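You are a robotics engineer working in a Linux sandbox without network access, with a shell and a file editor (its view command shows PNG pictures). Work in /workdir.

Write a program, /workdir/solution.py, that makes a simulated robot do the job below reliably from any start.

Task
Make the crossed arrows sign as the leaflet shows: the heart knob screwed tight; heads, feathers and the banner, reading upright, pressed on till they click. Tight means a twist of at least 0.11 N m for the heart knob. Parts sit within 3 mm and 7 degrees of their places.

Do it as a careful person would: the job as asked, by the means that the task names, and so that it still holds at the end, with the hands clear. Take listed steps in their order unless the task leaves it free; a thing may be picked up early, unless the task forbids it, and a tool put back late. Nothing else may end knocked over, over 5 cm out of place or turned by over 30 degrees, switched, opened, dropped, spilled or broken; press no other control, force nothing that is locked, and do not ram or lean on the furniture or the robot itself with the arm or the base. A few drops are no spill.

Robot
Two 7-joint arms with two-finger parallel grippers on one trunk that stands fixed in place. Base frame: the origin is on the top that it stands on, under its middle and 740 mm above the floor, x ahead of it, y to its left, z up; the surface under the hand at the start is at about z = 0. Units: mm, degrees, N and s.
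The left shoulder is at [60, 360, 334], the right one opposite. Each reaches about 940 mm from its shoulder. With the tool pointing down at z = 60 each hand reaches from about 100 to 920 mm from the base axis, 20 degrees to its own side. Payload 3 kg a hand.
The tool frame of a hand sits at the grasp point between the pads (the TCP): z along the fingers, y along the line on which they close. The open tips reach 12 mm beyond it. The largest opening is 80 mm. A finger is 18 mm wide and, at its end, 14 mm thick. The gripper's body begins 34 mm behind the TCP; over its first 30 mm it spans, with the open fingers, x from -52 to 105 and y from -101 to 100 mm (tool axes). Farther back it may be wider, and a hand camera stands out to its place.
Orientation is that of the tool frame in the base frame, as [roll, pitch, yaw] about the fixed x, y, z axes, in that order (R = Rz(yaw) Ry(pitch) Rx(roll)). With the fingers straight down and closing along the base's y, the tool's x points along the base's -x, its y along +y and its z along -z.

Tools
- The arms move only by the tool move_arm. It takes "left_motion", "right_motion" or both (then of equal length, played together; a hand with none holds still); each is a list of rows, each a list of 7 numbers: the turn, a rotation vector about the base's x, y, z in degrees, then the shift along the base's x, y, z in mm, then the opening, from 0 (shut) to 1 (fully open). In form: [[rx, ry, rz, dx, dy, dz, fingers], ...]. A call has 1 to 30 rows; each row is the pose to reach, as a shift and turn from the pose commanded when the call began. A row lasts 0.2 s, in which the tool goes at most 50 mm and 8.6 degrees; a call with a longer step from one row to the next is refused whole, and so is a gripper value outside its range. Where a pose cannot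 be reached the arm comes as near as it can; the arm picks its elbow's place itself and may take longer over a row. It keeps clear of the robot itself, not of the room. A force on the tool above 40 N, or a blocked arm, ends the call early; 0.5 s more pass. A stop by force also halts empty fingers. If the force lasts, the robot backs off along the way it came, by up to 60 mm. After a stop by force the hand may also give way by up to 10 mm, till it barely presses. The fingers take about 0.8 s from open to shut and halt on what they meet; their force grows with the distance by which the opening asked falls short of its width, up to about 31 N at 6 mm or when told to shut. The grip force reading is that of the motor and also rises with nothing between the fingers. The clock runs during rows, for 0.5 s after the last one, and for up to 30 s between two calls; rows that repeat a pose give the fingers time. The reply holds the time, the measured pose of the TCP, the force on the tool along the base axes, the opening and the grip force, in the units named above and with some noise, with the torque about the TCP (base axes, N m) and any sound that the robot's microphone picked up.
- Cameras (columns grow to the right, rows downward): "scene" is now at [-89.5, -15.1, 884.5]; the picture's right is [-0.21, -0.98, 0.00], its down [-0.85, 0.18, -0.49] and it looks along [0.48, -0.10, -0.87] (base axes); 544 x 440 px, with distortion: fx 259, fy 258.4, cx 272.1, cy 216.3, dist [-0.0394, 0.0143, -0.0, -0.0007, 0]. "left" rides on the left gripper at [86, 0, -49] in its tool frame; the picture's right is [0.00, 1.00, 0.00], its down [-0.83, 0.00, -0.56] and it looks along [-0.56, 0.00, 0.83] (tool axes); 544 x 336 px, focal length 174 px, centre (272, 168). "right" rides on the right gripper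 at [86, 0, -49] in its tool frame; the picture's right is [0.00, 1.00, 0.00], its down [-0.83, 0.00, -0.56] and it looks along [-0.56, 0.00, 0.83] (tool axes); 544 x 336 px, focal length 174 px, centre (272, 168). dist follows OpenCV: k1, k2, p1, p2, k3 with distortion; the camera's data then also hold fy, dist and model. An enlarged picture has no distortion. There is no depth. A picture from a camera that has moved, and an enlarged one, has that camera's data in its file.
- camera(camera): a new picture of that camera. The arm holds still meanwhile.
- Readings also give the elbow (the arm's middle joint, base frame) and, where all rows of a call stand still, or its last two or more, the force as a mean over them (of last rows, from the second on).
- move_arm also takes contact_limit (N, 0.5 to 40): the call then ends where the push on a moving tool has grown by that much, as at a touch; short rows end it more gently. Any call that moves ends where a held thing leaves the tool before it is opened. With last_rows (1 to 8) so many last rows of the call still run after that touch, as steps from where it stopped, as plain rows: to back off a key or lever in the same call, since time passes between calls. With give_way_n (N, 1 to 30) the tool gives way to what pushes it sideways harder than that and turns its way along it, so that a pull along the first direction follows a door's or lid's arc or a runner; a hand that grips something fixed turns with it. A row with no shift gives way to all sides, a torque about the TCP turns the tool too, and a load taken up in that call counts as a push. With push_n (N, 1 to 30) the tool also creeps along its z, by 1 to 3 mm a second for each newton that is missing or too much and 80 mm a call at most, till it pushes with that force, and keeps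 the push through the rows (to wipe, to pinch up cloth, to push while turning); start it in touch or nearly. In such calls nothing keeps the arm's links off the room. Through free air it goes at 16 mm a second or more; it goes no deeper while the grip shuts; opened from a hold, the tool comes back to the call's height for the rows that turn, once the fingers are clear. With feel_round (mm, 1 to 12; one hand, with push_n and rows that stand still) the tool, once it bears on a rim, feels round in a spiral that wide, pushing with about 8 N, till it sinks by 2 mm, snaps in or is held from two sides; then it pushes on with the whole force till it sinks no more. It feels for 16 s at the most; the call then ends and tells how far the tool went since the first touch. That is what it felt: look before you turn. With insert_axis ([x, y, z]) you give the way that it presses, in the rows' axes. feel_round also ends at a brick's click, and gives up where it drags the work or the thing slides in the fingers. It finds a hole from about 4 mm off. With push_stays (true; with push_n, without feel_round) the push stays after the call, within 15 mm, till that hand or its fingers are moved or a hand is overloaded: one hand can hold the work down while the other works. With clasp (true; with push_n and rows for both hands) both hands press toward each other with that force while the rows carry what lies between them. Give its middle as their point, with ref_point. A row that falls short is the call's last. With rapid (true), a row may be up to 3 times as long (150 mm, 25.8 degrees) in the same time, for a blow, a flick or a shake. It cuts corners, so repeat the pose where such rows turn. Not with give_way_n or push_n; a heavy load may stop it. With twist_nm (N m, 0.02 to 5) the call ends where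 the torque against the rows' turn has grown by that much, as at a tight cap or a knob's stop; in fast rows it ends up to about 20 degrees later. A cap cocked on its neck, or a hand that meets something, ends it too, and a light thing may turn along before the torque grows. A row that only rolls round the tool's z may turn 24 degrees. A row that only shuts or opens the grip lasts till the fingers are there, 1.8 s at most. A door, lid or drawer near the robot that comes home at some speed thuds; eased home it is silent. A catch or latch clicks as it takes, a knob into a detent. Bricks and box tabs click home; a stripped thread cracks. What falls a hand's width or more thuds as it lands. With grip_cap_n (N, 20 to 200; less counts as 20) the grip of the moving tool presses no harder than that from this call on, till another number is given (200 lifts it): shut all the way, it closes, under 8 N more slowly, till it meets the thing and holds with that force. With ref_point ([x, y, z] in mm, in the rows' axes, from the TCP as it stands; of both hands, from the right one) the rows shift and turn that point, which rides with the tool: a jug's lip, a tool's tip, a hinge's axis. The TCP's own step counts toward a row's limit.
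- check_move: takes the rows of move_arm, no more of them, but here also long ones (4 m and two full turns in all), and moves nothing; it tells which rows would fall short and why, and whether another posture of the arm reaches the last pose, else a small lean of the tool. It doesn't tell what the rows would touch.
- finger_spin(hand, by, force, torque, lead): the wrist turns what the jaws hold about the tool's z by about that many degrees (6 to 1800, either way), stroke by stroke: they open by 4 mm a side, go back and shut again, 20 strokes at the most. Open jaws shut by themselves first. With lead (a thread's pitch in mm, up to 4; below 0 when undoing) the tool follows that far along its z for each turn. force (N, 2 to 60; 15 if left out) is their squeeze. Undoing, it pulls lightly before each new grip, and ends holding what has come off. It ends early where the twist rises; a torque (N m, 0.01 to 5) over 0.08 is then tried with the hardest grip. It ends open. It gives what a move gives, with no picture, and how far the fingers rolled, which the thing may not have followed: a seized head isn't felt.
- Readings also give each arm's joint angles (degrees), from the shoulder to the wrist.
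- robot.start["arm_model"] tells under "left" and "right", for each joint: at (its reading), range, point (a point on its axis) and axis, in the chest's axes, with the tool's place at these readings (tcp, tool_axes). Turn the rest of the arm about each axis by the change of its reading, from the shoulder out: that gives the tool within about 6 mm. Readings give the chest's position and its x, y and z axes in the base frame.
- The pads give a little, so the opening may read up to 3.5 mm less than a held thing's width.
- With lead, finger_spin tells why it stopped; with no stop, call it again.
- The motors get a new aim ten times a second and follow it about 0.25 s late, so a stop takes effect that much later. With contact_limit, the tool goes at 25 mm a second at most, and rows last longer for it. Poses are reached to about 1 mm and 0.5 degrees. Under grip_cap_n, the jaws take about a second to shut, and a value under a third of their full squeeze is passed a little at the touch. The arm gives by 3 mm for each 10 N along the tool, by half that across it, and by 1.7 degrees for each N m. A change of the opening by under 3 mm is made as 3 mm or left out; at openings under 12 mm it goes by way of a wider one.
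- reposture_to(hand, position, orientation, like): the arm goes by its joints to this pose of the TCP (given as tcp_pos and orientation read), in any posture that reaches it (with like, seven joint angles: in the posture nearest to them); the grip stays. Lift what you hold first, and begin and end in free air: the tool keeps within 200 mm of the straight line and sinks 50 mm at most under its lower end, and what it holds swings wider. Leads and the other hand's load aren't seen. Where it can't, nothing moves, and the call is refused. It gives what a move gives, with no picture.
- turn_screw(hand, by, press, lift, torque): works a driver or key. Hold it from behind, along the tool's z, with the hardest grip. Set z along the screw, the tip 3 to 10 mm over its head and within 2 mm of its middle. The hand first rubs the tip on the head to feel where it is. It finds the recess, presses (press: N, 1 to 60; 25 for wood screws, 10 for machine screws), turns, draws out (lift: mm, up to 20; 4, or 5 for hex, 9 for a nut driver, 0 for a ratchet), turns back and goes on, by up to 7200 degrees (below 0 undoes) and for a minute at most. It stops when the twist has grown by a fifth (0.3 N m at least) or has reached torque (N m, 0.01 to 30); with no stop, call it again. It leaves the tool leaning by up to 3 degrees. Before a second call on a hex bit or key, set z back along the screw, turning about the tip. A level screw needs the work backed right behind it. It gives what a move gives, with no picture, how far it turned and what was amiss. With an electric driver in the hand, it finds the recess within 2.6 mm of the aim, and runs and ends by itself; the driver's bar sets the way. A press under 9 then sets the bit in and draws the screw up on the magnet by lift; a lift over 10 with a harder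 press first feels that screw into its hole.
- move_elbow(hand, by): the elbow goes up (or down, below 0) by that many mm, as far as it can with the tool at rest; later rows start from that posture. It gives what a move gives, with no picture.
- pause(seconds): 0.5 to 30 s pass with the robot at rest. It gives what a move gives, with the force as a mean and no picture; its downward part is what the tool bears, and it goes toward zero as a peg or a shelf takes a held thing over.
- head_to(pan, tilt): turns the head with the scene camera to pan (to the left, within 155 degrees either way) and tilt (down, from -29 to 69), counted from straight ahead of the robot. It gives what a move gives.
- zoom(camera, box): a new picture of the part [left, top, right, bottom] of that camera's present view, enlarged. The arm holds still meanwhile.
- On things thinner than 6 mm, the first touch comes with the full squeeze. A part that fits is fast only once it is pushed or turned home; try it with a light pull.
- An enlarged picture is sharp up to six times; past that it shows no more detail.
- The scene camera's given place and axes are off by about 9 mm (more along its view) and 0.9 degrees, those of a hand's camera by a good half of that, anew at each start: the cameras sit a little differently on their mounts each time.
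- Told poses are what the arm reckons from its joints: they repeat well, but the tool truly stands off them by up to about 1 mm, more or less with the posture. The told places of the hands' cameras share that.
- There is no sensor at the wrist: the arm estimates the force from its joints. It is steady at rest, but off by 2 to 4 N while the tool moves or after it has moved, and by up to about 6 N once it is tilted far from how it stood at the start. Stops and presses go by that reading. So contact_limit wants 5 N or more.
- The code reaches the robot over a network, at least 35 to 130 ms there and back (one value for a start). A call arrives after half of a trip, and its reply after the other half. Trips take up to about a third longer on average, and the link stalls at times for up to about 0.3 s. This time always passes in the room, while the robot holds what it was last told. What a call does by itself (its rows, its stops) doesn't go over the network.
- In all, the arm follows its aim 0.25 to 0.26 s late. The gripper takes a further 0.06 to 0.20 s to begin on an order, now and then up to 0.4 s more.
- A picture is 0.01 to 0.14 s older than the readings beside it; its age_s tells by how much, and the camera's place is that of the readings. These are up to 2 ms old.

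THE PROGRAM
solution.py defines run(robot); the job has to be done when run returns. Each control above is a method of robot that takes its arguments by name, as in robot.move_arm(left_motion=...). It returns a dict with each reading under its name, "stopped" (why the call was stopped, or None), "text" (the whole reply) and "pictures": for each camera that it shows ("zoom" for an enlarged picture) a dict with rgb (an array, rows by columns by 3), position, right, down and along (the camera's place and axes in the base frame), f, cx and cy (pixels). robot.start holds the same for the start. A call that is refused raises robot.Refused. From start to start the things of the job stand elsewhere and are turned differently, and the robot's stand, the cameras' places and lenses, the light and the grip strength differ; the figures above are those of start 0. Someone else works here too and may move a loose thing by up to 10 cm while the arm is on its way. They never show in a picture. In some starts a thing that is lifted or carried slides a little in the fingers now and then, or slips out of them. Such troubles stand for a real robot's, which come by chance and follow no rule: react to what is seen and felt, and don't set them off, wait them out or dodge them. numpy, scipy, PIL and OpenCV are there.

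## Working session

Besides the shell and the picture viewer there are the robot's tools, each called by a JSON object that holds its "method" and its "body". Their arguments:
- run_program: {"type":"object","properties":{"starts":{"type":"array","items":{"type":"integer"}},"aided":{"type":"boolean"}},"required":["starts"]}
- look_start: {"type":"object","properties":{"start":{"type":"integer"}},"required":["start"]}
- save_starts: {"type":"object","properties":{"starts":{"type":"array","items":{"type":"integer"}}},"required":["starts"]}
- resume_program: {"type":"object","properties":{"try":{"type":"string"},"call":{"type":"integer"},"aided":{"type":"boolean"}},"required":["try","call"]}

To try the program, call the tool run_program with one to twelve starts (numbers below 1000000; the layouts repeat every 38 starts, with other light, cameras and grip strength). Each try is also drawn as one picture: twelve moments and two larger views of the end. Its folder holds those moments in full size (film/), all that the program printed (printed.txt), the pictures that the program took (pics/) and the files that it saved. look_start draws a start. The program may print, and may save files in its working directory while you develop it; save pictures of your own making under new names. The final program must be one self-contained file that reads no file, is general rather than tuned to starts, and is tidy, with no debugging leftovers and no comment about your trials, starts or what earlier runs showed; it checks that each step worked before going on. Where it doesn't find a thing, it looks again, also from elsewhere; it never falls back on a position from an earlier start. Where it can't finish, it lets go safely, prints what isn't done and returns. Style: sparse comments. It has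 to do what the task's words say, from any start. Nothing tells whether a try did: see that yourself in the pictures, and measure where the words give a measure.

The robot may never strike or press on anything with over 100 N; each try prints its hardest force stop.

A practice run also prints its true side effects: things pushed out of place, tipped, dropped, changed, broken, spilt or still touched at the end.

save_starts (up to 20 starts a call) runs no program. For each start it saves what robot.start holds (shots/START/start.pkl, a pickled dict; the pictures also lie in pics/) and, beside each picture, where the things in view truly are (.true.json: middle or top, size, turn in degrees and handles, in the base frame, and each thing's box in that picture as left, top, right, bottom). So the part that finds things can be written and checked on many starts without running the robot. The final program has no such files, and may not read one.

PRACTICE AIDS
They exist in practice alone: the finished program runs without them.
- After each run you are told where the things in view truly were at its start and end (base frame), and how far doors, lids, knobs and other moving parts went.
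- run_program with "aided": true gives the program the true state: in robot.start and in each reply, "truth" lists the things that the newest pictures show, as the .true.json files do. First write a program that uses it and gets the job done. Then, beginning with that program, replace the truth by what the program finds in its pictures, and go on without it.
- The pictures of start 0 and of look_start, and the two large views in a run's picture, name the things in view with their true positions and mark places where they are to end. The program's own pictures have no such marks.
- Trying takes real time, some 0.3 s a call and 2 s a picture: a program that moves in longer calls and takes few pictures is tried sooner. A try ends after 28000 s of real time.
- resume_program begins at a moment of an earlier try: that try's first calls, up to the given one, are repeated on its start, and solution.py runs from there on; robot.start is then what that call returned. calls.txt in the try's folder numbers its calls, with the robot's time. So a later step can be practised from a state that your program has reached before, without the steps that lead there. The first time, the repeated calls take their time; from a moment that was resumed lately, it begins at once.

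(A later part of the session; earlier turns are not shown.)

View /workdir/dev/v.png

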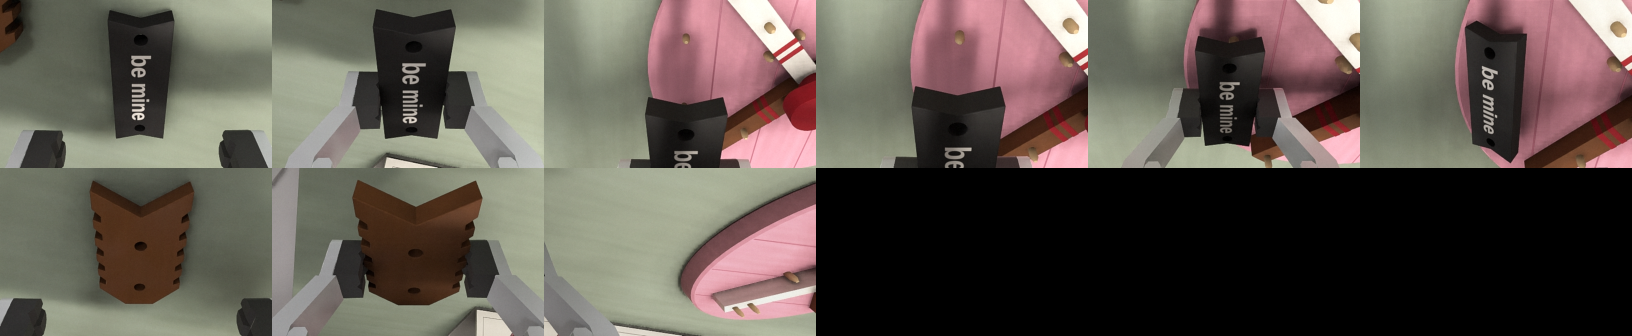

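```bash
cd /workdir; ls; ls dev runs; cat dev/kin0.py; cat dev/lib0.py
```

```text
dev
pics
runs
shots
solution.py
start0
dev:
geo.py
kin0.py
lib0.py
m0.png
m1.png
m2.png
m2.py
m3.png
m3.py
mont.py
pre0.py
survey.py
v.png
v2.png

runs:
002_start1
004_start0
005_start0
006_start8
007_start0
008_start0
009_start0
010_start0
011_start0
012_start0
013_start0
import numpy as np
DH=[(0,333,0),(0,0,-90),(0,316,90),(82.5,0,90),(-82.5,384,-90),(0,0,90),(88,0,90)]
SIGN={'right':np.array([1,1,1,-1,1,-1,1.]),'left':np.array([-1,1,-1,-1,-1,-1,-1.])}
ZERO={'right':np.array([0,0,0,0,0,180,45.]),'left':np.array([0,0,0,0,0,180,-45.])}
def unit(v): return v/np.linalg.norm(v,axis=-1,keepdims=True)
class Kin:
    def __init__(s,hand,start):
        m=start['arm_model'][hand]; s.hand=hand
        chest=np.array(start['chest position'],float)
        s.shoulder=np.array(m['point'][0])+chest
        s.lo,s.hi=np.array(m['range']).T
        s.tool=np.eye(4)
        T=np.eye(4); T[:3,:3]=np.array(m['tool_axes']).T; T[:3,3]=np.array(m['tcp'])+chest
        s.tool=np.linalg.inv(s.frames(np.array(m['at']))[0,6])@T
    def frames(s,q):
        q=np.radians(np.atleast_2d(q)*SIGN[s.hand]+ZERO[s.hand]); n=len(q)
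        T=np.tile(np.eye(4),(n,1,1)); T[:,:3,3]=s.shoulder-[0,0,333]
        out=[]
        for i,(a,d,al) in enumerate(DH):
            c,sn=np.cos(q[:,i]),np.sin(q[:,i]); ca,sa=np.cos(np.radians(al)),np.sin(np.radians(al))
            A=np.zeros((n,4,4)); A[:,3,3]=1
            A[:,0,0],A[:,0,1],A[:,0,3]=c,-sn,a
            A[:,1,0],A[:,1,1],A[:,1,2],A[:,1,3]=sn*ca,c*ca,-sa,-sa*d
            A[:,2,0],A[:,2,1],A[:,2,2],A[:,2,3]=sn*sa,c*sa,ca,ca*d
            T=T@A; out.append(T)
        out.append(T@s.tool)
        return np.stack(out,1)
    def solve(s,T,step=6):
        T7=T@np.linalg.inv(s.tool); x7,y7,z7,p7=T7[:3].T
        q7=np.radians(np.arange(-162,163,step))
        x6=np.outer(np.cos(q7),x7)-np.outer(np.sin(q7),y7); z6=np.outer(np.sin(q7),x7)+np.outer(np.cos(q7),y7)
        W=p7-88*x6; v=W-s.shoulder; L=np.linalg.norm(v,axis=1); v=v/L[:,None]
        a,b=np.hypot(316,82.5),np.hypot(384,82.5); da,db=np.arctan2(82.5,316),np.arctan2(82.5,384)
        with np.errstate(invalid='ignore',divide='ignore'):
            q4=np.arccos((a*a+b*b-L*L)/(2*a*b))-np.pi-da-db
            g=np.arccos((b*b+L*L-a*a)/(2*b*L))+db
            vx,vz=(v*x6).sum(1),v@z7
            sols=[]
            for br in (1,-1):
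                t=np.arctan2(vx,vz)+br*np.arccos(np.cos(g)/np.hypot(vx,vz))
                z5=np.cos(t)[:,None]*z7+np.sin(t)[:,None]*x6
                q6=np.pi-t
                x4=unit(z5*np.cos(g)[:,None]-v)
                z4=np.cross(x4,z5)
                q5=np.arctan2((z6*x4).sum(1),(z6*z4).sum(1))
                x3=x4*np.cos(q4)[:,None]-z5*np.sin(q4)[:,None]; z3=x4*np.sin(q4)[:,None]+z5*np.cos(q4)[:,None]
                for sh in (1,-1):
                    q2=sh*np.arccos(np.clip(z3[:,2],-1,1)); q1=np.arctan2(sh*z3[:,1],sh*z3[:,0])
                    z2=np.stack([-np.sin(q1),np.cos(q1),0*q1],1); x2=np.cross(z2,z3)
                    q3=np.arctan2((x3*z2).sum(1),(x3*x2).sum(1))
                    sols.append(np.stack([q1,q2,q3,q4,q5,np.mod(q6+.5,2*np.pi)-.5,q7],1))
        q=(np.degrees(np.concatenate(sols))-ZERO[s.hand])*SIGN[s.hand]
        return q[((q>=s.lo)&(q<=s.hi)).all(1)]
if __name__=='__main__':
    import pickle
    from scipy.spatial.transform import Rotation as Rot
    np.set_printoptions(precision=2,suppress=True,linewidth=150)
    st=pickle.load(open('shots/0/start.pkl','rb'))
    K={h:Kin(h,st) for h in ('left','right')}
    for h in K: print(K[h].tool,K[h].shoulder); print(K[h].frames(np.array(st['arm_model'][h]['at']))[0,:7,:3,3]-st['chest position'])
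    for l in pickle.load(open('runs/005_start0/log.pkl','rb')):
        h=l['h']; r=l['r']; T=K[h].frames(np.array(r[h+'_joint angles']))[0,7]
        Q=K[h].solve(T)
        print(h,T[:3,3]-r[h+'_tcp_pos'],(Rot.from_matrix(T[:3,:3])*Rot.from_euler('xyz',r[h+'_orientation'],degrees=True).inv()).as_rotvec(degrees=True),len(Q),np.abs(K[h].frames(Q)[:,7]-T).max() if len(Q) else None, np.abs(Q-r[h+'_joint angles']).max(1).min()if len(Q) else None)
import numpy as np, cv2, pickle
from scipy.spatial.transform import Rotation as Rot
DOWN=Rot.from_euler('xyz',[180,0,180],degrees=True)
def pose(r,h):
    return np.array(r[h+'_tcp_pos'],float), Rot.from_euler('xyz',r[h+'_orientation'],degrees=True)
def proj(p,X):
    d=np.atleast_2d(X)-p['position']
    z=d@p['along']
    return np.stack([p['cx']+p['f']*(d@p['right'])/z,p['cy']+p['f']*(d@p['down'])/z],1)
class B:
    def __init__(s,robot):
        s.robot=robot; s.r=robot.start; s.log=[]
        s.truth={t['name']:t for t in robot.start.get('truth',[])}
    def up(s,r):
        if 'left_tcp_pos' in r: s.r=r
        for t in r.get('truth',[]): s.truth[t['name']]=t
        return r
    def go(s,h,p,yaw,tilt=0,op=1,step=40,**kw):
        p0,R0=pose(s.r,h)
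        R1=Rot.from_euler('z',yaw,degrees=True)*Rot.from_euler('y',tilt,degrees=True)*DOWN
        rv=(R1*R0.inv()).as_rotvec(degrees=True); d=np.array(p)-p0
        n=int(max(1,np.ceil(np.linalg.norm(d)/step),np.ceil(np.linalg.norm(rv)/8)))
        rows=[[*(rv*(i+1)/n),*(d*(i+1)/n),op] for i in range(n)]
        rows+= [rows[-1]] if n<30 else []
        r=s.up(s.robot.move_arm(**{h+'_motion':[[float(x) for x in q] for q in rows]},**kw))
        print(h,'->',np.round(p,1),yaw,tilt,'|',r[h+'_tcp_pos'],r[h+'_orientation'],r[h+'_joint angles'],r['stopped'],r[h+'_wrist_force'],r[h+'_width'])
        return r
    def shot(s,h,X,rad,tag):
        r=s.up(s.robot.camera(camera=h)); p=r['pictures'][h]
        u=proj(p,np.array(X,float))[0]; dist=(np.array(X)-p['position'])@p['along']
        w=max(46,rad*p['f']/dist*544/336); hh=w*336/544
        box=[u[0]-w,u[1]-hh,u[0]+w,u[1]+hh]
        box=[int(max(0,box[0])),int(max(0,box[1])),int(min(544,box[2])),int(min(336,box[3]))]
        z=s.up(s.robot.zoom(camera=h,box=box))
        s.log.append(dict(tag=tag,h=h,full=p,zoom=z['pictures']['zoom'],box=box,r={k:v for k,v in s.r.items() if k!='pictures'}))
        return z
    def save(s): pickle.dump(s.log,open('log.pkl','wb'))
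```

```bash
cd /workdir; cat dev/geo.py; cat dev/mont.py; cat dev/survey.py; sed -n '/def TT/,$p' dev/pre0.py; cat shots/0/pics/000_scene.true.json | head -c 3000
```

```text
import numpy as np, cv2, pickle, sys
sys.path.insert(0,'/workdir/dev')
from lib0 import *
def ortho(p,c,yaw,z,w,h,s):
    a=np.radians(yaw); ex=np.array([np.cos(a),np.sin(a),0]); ey=np.array([-np.sin(a),np.cos(a),0])
    u,v=np.meshgrid((np.arange(int(w*s))+.5)/s-w/2, h/2-(np.arange(int(h*s))+.5)/s)
    X=np.array([c[0],c[1],z])+u[...,None]*ex+v[...,None]*ey
    q=proj(p,X.reshape(-1,3)).reshape(*u.shape,2).astype(np.float32)
    return cv2.remap(p['rgb'],q[...,0],q[...,1],cv2.INTER_CUBIC)
def grid(im,w,h,s,step=5):
    im=im.copy(); o=im.copy()
    for x in np.arange(-200,201,step):
        X=int((x+w/2)*s); cv2.line(o,(X,0),(X,im.shape[0]),(0,255,255) if x%(2*step)==0 else (0,120,255),1)
        Y=int((h/2-x)*s); cv2.line(o,(0,Y),(im.shape[1],Y),(0,255,255) if x%(2*step)==0 else (0,120,255),1)
    im=cv2.addWeighted(im,.75,o,.25,0)
    for x in np.arange(-200,201,2*step):
        cv2.putText(im,str(x),(int((x+w/2)*s)+1,10),0,.35,(255,255,0),1); cv2.putText(im,str(x),(0,int((h/2-x)*s)-1),0,.35,(255,255,0),1)
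    return im
if __name__=='__main__':
    L=pickle.load(open('runs/005_start0/log.pkl','rb'))
    for i,l in enumerate(L): print(i,l['tag'],l['box'],l['zoom']['f'],l['zoom']['cx'],l['zoom']['cy'],l['zoom']['position'],l['full']['position'])
    g=lambda im:(255*(im/255.)**.6).astype(np.uint8)
    A=[grid(g(ortho(L[i]['zoom'],c,y,z,100,60,8)),100,60,8) for i,c,y,z in [(3,(543,300),-99,10),(5,(256,288),144,10),(13,(343,-339),26,10),(16,(628,-403),-134,26)]]
    cv2.imwrite('dev/v.png',np.vstack([np.hstack(A[:2]),np.hstack(A[2:])])[:,:,::-1])
    A=[grid(g(ortho(L[i]['zoom'],c,y,z,220,30,7)),220,30,7) for i,c,y,z in [(0,(290,140),-166,14),(1,(290,140),-166,14),(10,(332,-218),2,14),(11,(332,-218),2,14)]]
    cv2.imwrite('dev/v2.png',np.vstack(A)[:,:,::-1])
import sys,cv2,numpy as np
out,cols,scale=sys.argv[1],int(sys.argv[2]),float(sys.argv[3])
ims=[cv2.imread(f) for f in sys.argv[4:]]
H=max(i.shape[0] for i in ims);W=max(i.shape[1] for i in ims)
ims=[cv2.copyMakeBorder(i,0,H-i.shape[0],0,W-i.shape[1],cv2.BORDER_CONSTANT) for i in ims]
while len(ims)%cols: ims.append(np.zeros_like(ims[0]))
M=np.vstack([np.hstack(ims[r:r+cols]) for r in range(0,len(ims),cols)])
cv2.imwrite(out,cv2.resize(M,None,fx=scale,fy=scale,interpolation=cv2.INTER_CUBIC if scale>1 else cv2.INTER_AREA))
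import json,pickle,numpy as np,cv2
for s in range(38):
    d=pickle.load(open(f'shots/{s}/start.pkl','rb'))
    T={}
    for c in ['scene','left','right']:
        for t in json.load(open(f'shots/{s}/pics/000_{c}.true.json'))['things']: T[t['name']]=t
    o=[]
    for n in ['round sign','leaflet','white arrow shaft','brown arrow shaft','white arrow head','brown arrow head','white arrow feather','brown arrow feather','heart knob','word banner']:
        t=T.get(n)
        o.append('--' if t is None else '%d,%d,%d'%(t['centre'][0],t['centre'][1],t['yaw']))
    print(s,' | '.join(o))
    print('    ',[ (n,T[n].get('size')) for n in T if n not in ['round sign','leaflet','white arrow shaft','brown arrow shaft','white arrow head','brown arrow head','white arrow feather','brown arrow feather','heart knob','word banner']], {tuple(T[n]['size']) for n in T if 'size' in T[n]} if s<3 else '', d['left_tcp_pos'],d['right_tcp_pos'], d['head pan, tilt'])
ims=[pickle.load(open(f'shots/{s}/start.pkl','rb'))['pictures']['scene']['rgb'] for s in range(38)]
for k in range(4):
    sub=ims[k*12:k*12+12]
    while len(sub)<12: sub.append(np.zeros_like(ims[0]))
    M=np.vstack([np.hstack([i[60:360] for i in sub[r*3:r*3+3]]) for r in range(4)])
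    cv2.imwrite(f'dev/m{k}.png',M[:,:,::-1])
def TT(p,yaw,tilt=0):
    T=np.eye(4); T[:3,:3]=(Rot.from_euler('z',yaw,degrees=True)*Rot.from_euler('y',tilt,degrees=True)*DOWN).as_matrix(); T[:3,3]=p; return T
def rep(b,K,h,p,yaw,tilt=0,like=None):
    robot=b.robot
    T=TT(p,yaw,tilt); Q=K[h].solve(T,2)
    if not len(Q): print('no ik',p,yaw); return
    if like is None:
        m=np.minimum(Q-K[h].lo,K[h].hi-Q)
        c=(np.maximum(0,20-m)**2).sum(1)*30+(Q[:,[2,4]]**2).sum(1)+.2*((Q-b.r[h+'_joint angles'])**2).sum(1)
    else: c=((Q-like)**2).sum(1)
    q=Q[np.argmin(c)]
    t0=b.r['time_s']
    try:
        r=b.up(robot.reposture_to(hand=h,position=[float(x) for x in p],orientation=[float(x) for x in Rot.from_matrix(T[:3,:3]).as_euler('xyz',degrees=True)],like=[float(x) for x in q]))
        print('REP',h,np.round(p,1),round(yaw,1),'->',r[h+'_joint angles'],r[h+'_tcp_pos'],r[h+'_orientation'],'dt',round(r['time_s']-t0,1),r['stopped'])
        return r
    except robot.Refused as e: print('REFUSED',p,yaw,q,e)
def mv(b,h,d,op,n=None,rv=(0,0,0),hold=0,tag='',**kw):
    d=np.array(d,float); rv=np.array(rv,float)
    n=n or int(max(1,np.ceil(np.linalg.norm(d)/20),np.ceil(np.linalg.norm(rv)/8)))
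    rows=[[*(rv*(i+1)/n),*(d*(i+1)/n),op] for i in range(n)]; rows+=[rows[-1]]*hold
    t0=b.r['time_s']
    r=b.up(b.robot.move_arm(**{h+'_motion':[[float(x) for x in q] for q in rows]},**kw))
    show(b,h,r,tag+' mv %s %s %s'%(d,rv if rv.any() else '',kw),t0); return r
KNOWN=('stopped','text','time_s','truth','pictures','chest position','chest axes','head pan, tilt')
def show(b,h,r,tag,t0):
    ex={k:v for k,v in r.items() if k not in KNOWN and not k.startswith(('left_','right_')) and 'joints allow' not in k and not k.startswith('stop')}
    print(tag,'|',r[h+'_tcp_pos'],r[h+'_orientation'],'F',r[h+'_wrist_force'],'M',r[h+'_moment'],'w',r[h+'_width'],r[h+'_finger_force'],'dt',round(r['time_s']-t0,1),(r['stopped'] or '')[:110],ex)
def tr(b,*names):
    b.up(b.robot.camera(camera='scene'))
    for n in names: t=b.truth[n]; print('   TRUTH',n,t['centre'],t['yaw'],t['tilt'],t['foot_top_z'],{k:v for k,v in t.items() if k not in('name','centre','yaw','tilt','foot_top_z','size')})
def at(t,x,y,z):
    a=np.radians(t['yaw']); return np.array([t['centre'][0]+x*np.cos(a)-y*np.sin(a),t['centre'][1]+x*np.sin(a)+y*np.cos(a),z])
def tcp(b,h): return np.array(b.r[h+'_tcp_pos'])
def trs(b,*names):
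    b.up(b.robot.pause(seconds=.5))
    print('   T',[(n[:11],b.truth[n]['centre'],b.truth[n]['yaw'],b.truth[n]['tilt']) for n in names])
{"time_s": 0.0, "things": [{"name": "round sign", "centre": [332.0, -38.0, 21.0], "size": [240.0, 240.0, 41.0], "yaw": -87.0, "tilt": 0, "foot_top_z": [0.0, 41.0], "box": [222, 202, 287, 262]}, {"name": "white arrow shaft", "centre": [290.0, 140.0, 12.0], "size": [200.0, 16.0, 23.0], "yaw": -166.0, "tilt": 0, "foot_top_z": [0.0, 23.0], "box": [197, 226, 221, 276]}, {"name": "brown arrow shaft", "centre": [332.0, -218.0, 12.0], "size": [200.0, 16.0, 23.0], "yaw": 2.0, "tilt": 0, "foot_top_z": [0.0, 23.0], "box": [293, 199, 312, 247]}, {"name": "white arrow head", "centre": [196.0, -312.0, 5.0], "size": [58.0, 44.0, 10.0], "yaw": -54.0, "tilt": 0, "foot_top_z": [0.0, 10.0], "box": [327, 245, 342, 260]}, {"name": "white arrow feather", "centre": [543.0, 300.0, 5.0], "size": [76.0, 44.0, 10.0], "yaw": -99.0, "tilt": 0, "foot_top_z": [0.0, 10.0], "box": [153, 195, 173, 205]}, {"name": "brown arrow head", "centre": [256.0, 288.0, 5.0], "size": [58.0, 44.0, 10.0], "yaw": 144.0, "tilt": 0, "foot_top_z": [0.0, 10.0], "box": [162, 256, 178, 274]}, {"name": "brown arrow feather", "centre": [325.0, -429.0, 5.0], "size": [76.0, 44.0, 10.0], "yaw": 17.0, "tilt": 0, "foot_top_z": [0.0, 10.0], "box": [347, 205, 366, 225]}, {"name": "heart knob", "centre": [628.0, -403.0, 13.0], "size": [50.0, 45.0, 26.0], "yaw": -134.0, "tilt": 0, "foot_top_z": [0.0, 26.0], "box": [322, 149, 332, 159]}, {"name": "word banner", "centre": [343.0, -339.0, 5.0], "size": [80.0, 28.0, 10.0], "yaw": 26.0, "tilt": 0, "foot_top_z": [0.0, 10.0], "box": [322, 205, 342, 223]}, {"name": "leaflet", "centre": [628.0, -63.0, 133.0], "size": [420.0, 193.0, 265.0], "yaw": -90.0, "tilt":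 0, "foot_top_z": [0.0, 265.0], "box": [187, 102, 302, 195]}, {"name": "light switch rocker", "centre": [734.0, -500.0, 453.0], "handles": [[735.0, -500.0, 433.0]], "moves": "turns", "axis": [0.0, -1.0, 0.0], "pivot": [735.0, -500.0, 453.0], "now": 7.0, "shut_open": [-7.0, 7.0], "box": [358, 21, 378, 42]}]}
```

View /workdir/dev/m0.png

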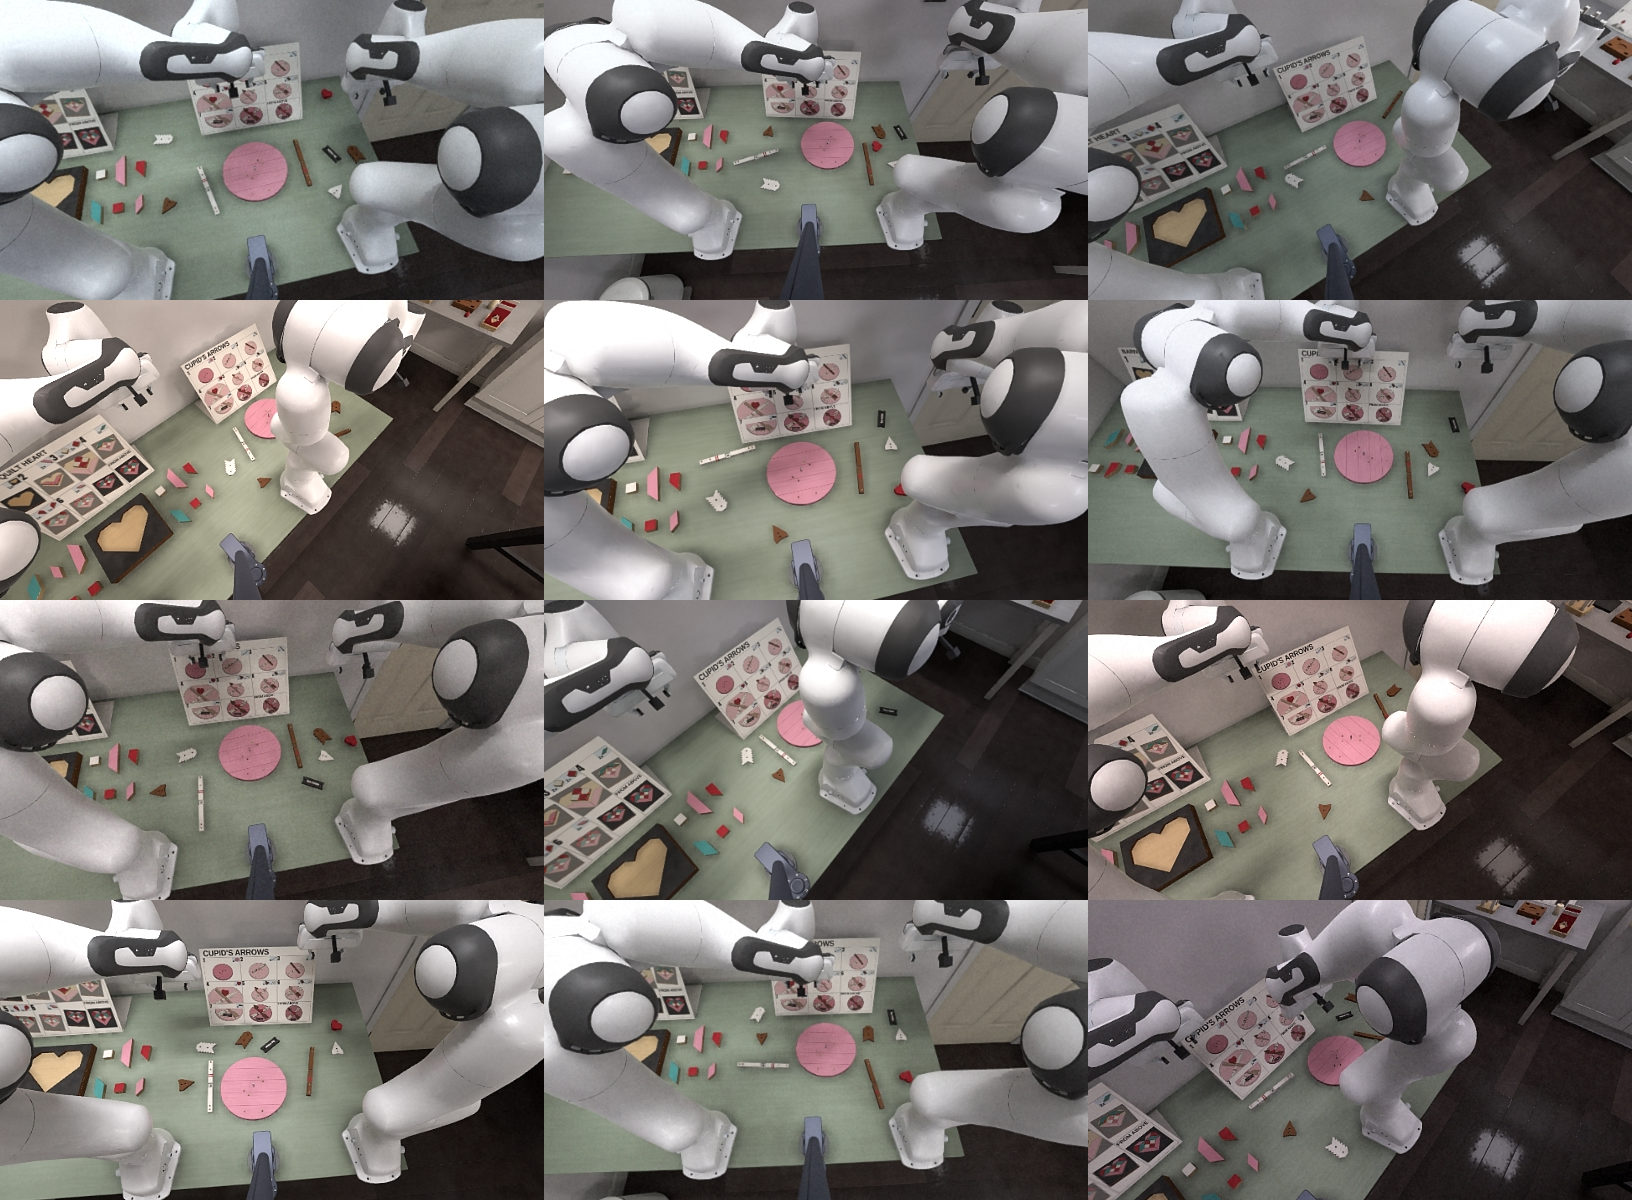

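```bash
cd /workdir; python3 dev/survey.py | grep -v '^    ' ; ls runs/013_start0/pics | head -50; python3 -c "
import pickle
for r in ['005_start0','007_start0','008_start0']:
    L=pickle.load(open('runs/%s/log.pkl'%r,'rb')); print(r,[(i,l['tag']) for i,l in enumerate(L)])
"
```

```text
0 332,-38,-87 | 628,-63,-90 | 290,140,-166 | 332,-218,2 | 196,-312,-54 | 256,288,144 | 543,300,-99 | 325,-429,17 | 628,-403,-134 | 343,-339,26
1 364,-92,-91 | 614,-24,-94 | 314,225,107 | 265,-264,1 | 253,-376,75 | 451,175,-13 | 184,158,-104 | 426,-342,-162 | 341,-316,-1 | 418,-442,-161
2 342,-309,-92 | 628,-318,-90 | 399,-66,92 | 454,-575,-62 | 266,-504,-66 | 107,-207,-142 | 328,24,30 | 313,-719,-170 | 163,-485,-158 | 232,-618,138
3 381,-510,-85 | 632,255,-90 | 358,-322,-15 | 88,-645,-111 | 142,-459,42 | 154,-264,-112 | 310,-202,146 | 189,-806,-54 | 378,-777,139 | 250,-712,-179
4 325,-47,-88 | 582,-65,-90 | 443,200,-82 | 305,-251,-11 | 376,-393,-11 | 135,64,24 | 274,244,-147 | 251,-455,175 | 185,-368,-63 | 492,-398,-21
5 368,0,3 | 627,49,-91 | 371,170,10 | 292,-179,-180 | 307,-269,148 | 187,212,133 | 331,318,61 | 407,-280,-154 | 234,-401,19 | 535,-397,6
6 374,-13,-84 | 632,7,-91 | 202,182,179 | 377,-191,1 | 304,-303,-120 | 268,337,94 | 401,230,-76 | 404,-308,28 | 358,-417,49 | 210,-224,-119
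7 325,-470,-90 | 565,-448,-88 | 320,-297,0 | 338,-642,10 | 188,-674,4 | 228,-224,171 | 392,-199,-37 | 357,-842,15 | 433,-752,-164 | 88,-758,-153
8 366,-307,-170 | 632,-312,-90 | 342,-116,7 | 414,-511,-15 | 271,-692,179 | 168,-57,145 | 456,-30,-35 | 481,-624,103 | 367,-692,-146 | 179,-593,137
9 254,21,-92 | 627,-25,-92 | 271,176,-179 | 305,-195,-12 | 395,-312,-1 | 286,265,-79 | 433,201,80 | 461,47,-34 | 491,-324,-140 | 430,-52,129
10 363,-62,-94 | 632,-65,-90 | 300,185,86 | 210,-235,9 | 419,-376,-2 | 420,199,-179 | 544,221,-23 | 427,-243,-5 | 230,-361,59 | 509,-359,179
11 339,-441,-87 | 607,-287,-87 | 438,-181,-95 | 281,-634,24 | 420,-745,146 | 278,-123,-45 | 100,-176,-175 | 521,-767,-167 | -- | 475,-646,64
12 314,-1,-93 | 615,-6,-92 | 387,170,-7 | 355,-182,9 | 67,-217,-38 | 412,270,-25 | 109,95,49 | 387,-299,-39 | 434,-406,55 | 146,-201,79
13 360,11,3 | 632,-15,-90 | 411,220,11 | 361,-223,151 | 177,34,169 | 179,286,-70 | 111,158,-116 | 344,-356,145 | 150,-103,-51 | 467,-351,-62
14 391,-8,-93 | 632,-15,-90 | 534,311,-161 | 119,-129,35 | 535,-296,11 | 246,191,105 | 172,178,-93 | 418,-201,-117 | 275,-392,65 | 232,-257,33
15 356,-336,-88 | 618,-341,-88 | 294,-138,-14 | 234,-719,-18 | -- | 226,-51,49 | 335,6,-129 | 300,-616,7 | 438,-560,3 | 551,-656,-106
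16 349,-422,11 | 627,-369,-88 | 252,-239,-5 | 515,-739,-115 | 403,-649,-148 | 313,-142,115 | 390,-58,-1 | 195,-671,-74 | 304,-735,113 | 113,-774,-133
17 351,-36,-88 | 613,-25,-85 | 202,203,154 | 377,-191,3 | 546,-355,-42 | 287,368,-88 | 430,346,-57 | 118,-190,-2 | 311,-378,-21 | 225,-244,55
18 263,-32,78 | 632,-15,-90 | 496,30,-91 | 461,-248,-102 | 164,-231,-157 | 427,276,90 | 257,204,-178 | 265,-312,-140 | 306,-398,175 | 348,-247,-98
19 344,-394,-105 | 624,-430,-90 | 496,-144,-15 | 339,-596,163 | 488,-705,-50 | 292,-43,39 | 257,-140,-15 | 163,-716,82 | 94,-571,-3 | 281,-728,105
20 374,-434,-87 | 632,355,-90 | 179,-392,85 | 317,-586,-180 | 180,-667,123 | 135,-247,-167 | 426,-149,33 | 305,-694,-135 | 480,-624,-143 | 135,-762,-77
21 366,-37,0 | 625,43,-89 | 379,278,-154 | 539,-304,74 | 288,-317,-102 | 166,42,147 | 369,160,-73 | 354,-218,-45 | 313,-411,113 | 394,-329,-122
22 385,15,89 | 627,-8,-89 | 412,180,8 | 276,-191,166 | 180,-33,150 | 347,275,25 | 455,309,145 | 460,-303,146 | 263,-351,-93 | 370,-382,-179
23 390,-304,-86 | 632,-315,-90 | 167,12,-13 | 366,-469,1 | 540,-670,-23 | 177,-192,74 | 351,-129,1 | 424,-537,3 | 325,-659,-132 | --
24 365,-462,-89 | -- | 343,-229,66 | 210,-670,-162 | 115,-514,167 | 447,-82,9 | 216,-232,51 | 253,-775,-13 | 563,-727,168 | 368,-707,167
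25 373,9,-97 | 626,-7,-91 | 249,212,-162 | 170,-169,82 | 432,-186,157 | 190,39,-176 | 464,229,-18 | 300,-386,103 | 323,-234,-116 | 484,-308,15
26 240,-80,-4 | 631,-67,-91 | 420,139,-19 | 279,-322,40 | 441,-461,-99 | 440,26,-152 | 445,294,154 | 440,-328,5 | -- | 458,-171,-146
27 361,-124,-97 | 629,-143,-89 | 165,198,-121 | 368,-303,-11 | 255,-393,125 | 160,-34,-94 | 393,135,77 | 313,-499,-177 | 511,-401,91 | 390,-401,-83
28 330,-417,-8 | 614,-414,-90 | 248,-234,3 | 390,-609,2 | 381,-809,-21 | 254,-69,-124 | 412,-187,-13 | 199,-641,28 | -- | 401,-687,-25
29 340,-8,173 | 625,-36,-90 | 310,164,-180 | 182,-258,-74 | 478,-312,63 | 292,282,25 | 401,274,-150 | 449,-197,174 | 300,-417,-103 | 278,-279,125
30 317,-328,18 | 604,-217,-90 | 370,25,173 | 569,-606,-80 | 288,-556,128 | 191,-109,118 | 323,-68,102 | 276,-651,-46 | -- | 458,-669,-135
31 322,-35,-87 | 612,32,-90 | 323,146,4 | 415,-217,7 | 170,-268,-162 | 203,276,122 | 317,254,14 | 399,-295,-111 | 312,-333,-107 | 554,-376,-75
32 203,-113,170 | 632,-65,-90 | 168,163,153 | 449,-171,-63 | 544,-337,-47 | 420,76,156 | 398,240,163 | 315,-455,-51 | 234,-301,81 | 409,-344,-112
33 338,-236,-88 | 582,-265,-90 | 112,-36,-70 | 274,-423,-12 | 297,-564,-7 | 235,-38,120 | 392,-48,79 | -- | -- | 412,-525,100
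34 295,-353,139 | 632,-315,-90 | 282,-81,176 | 506,-523,92 | 405,-588,84 | 329,34,97 | 433,3,-117 | -- | 371,-677,173 | 600,-629,-118
35 320,-247,-88 | 559,-285,-90 | 323,-42,-4 | 317,-494,102 | 160,-456,-136 | 444,69,87 | 124,-208,109 | 425,-553,-173 | 403,-667,100 | --
36 202,88,-168 | 632,-15,-90 | 492,331,7 | 249,-422,172 | 225,-200,-179 | 426,156,162 | 317,341,26 | 459,-202,60 | 313,-348,9 | 180,-98,177
37 333,9,-8 | 605,20,-91 | 110,243,1 | 292,-163,2 | 248,-255,15 | 405,201,110 | 458,303,64 | 503,-268,133 | 481,-376,174 | 386,-247,75
251_scene.json
251_scene.png
254_right.json
254_right.png
255_zoom.json
255_zoom.png
259_right.json
259_right.png
260_zoom.json
260_zoom.png
263_right.json
263_right.png
264_zoom.json
264_zoom.png
266_right.json
266_right.png
267_zoom.json
267_zoom.png
276_right.json
276_right.png
277_zoom.json
277_zoom.png
281_right.json
281_right.png
282_zoom.json
282_zoom.png
287_right.json
287_right.png
288_zoom.json
288_zoom.png
292_right.json
292_right.png
293_zoom.json
293_zoom.png
296_right.json
296_right.png
297_zoom.json
297_zoom.png
299_right.json
299_right.png
005_start0 [(0, 'white arrow shaft'), (1, 'white arrow shaft'), (2, 'white arrow shaft'), (3, 'white arrow feather'), (4, 'white arrow feather'), (5, 'brown arrow head'), (6, 'brown arrow head'), (7, 'round sign'), (8, 'round sign'), (9, 'round sign'), (10, 'brown arrow shaft'), (11, 'brown arrow shaft'), (12, 'brown arrow shaft'), (13, 'word banner'), (14, 'word banner'), (15, 'heart knob'), (16, 'heart knob'), (17, 'heart knob')]
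007_start0 [(0, 'hand side'), (1, 'hand back'), (2, 'hand front'), (3, 'base'), (4, 'base'), (5, 'mast'), (6, 'sc'), (7, 'sc')]
008_start0 [(0, 'hover white arrow shaft'), (1, 'grasp white arrow shaft'), (2, 'lift white arrow shaft'), (3, 'over white arrow shaft'), (4, 'in white arrow shaft'), (5, 'after white arrow shaft'), (6, 'hover brown arrow shaft'), (7, 'grasp brown arrow shaft'), (8, 'lift brown arrow shaft'), (9, 'over brown arrow shaft'), (10, 'in brown arrow shaft'), (11, 'after brown arrow shaft'), (12, 'hover knob'), (13, 'lift knob'), (14, 'under knob'), (15, 'side knob'), (16, 'side knob')]
```

```bash
cd /workdir; python3 - <<'E'
import pickle,cv2,numpy as np
L=pickle.load(open('runs/005_start0/log.pkl','rb'))
idx=[0,3,4,5,6,7,8,9,10,13,15,16]
ims=[cv2.copyMakeBorder(L[i]['zoom']['rgb'],0,0,0,0,0) for i in idx]
ims=[cv2.resize(i,(544,336)) for i in ims]
M=np.vstack([np.hstack(ims[r*3:r*3+3]) for r in range(4)])
cv2.imwrite('dev/v.png',M[:,:,::-1])
E
python3 dev/mont.py dev/v2.png 3 1 runs/013_start0/pics/{254_right,255_zoom,260_zoom,263_right,264_zoom,267_zoom,276_right,277_zoom,282_zoom,288_zoom,293_zoom,297_zoom}.png
```

```text
(no output)
```

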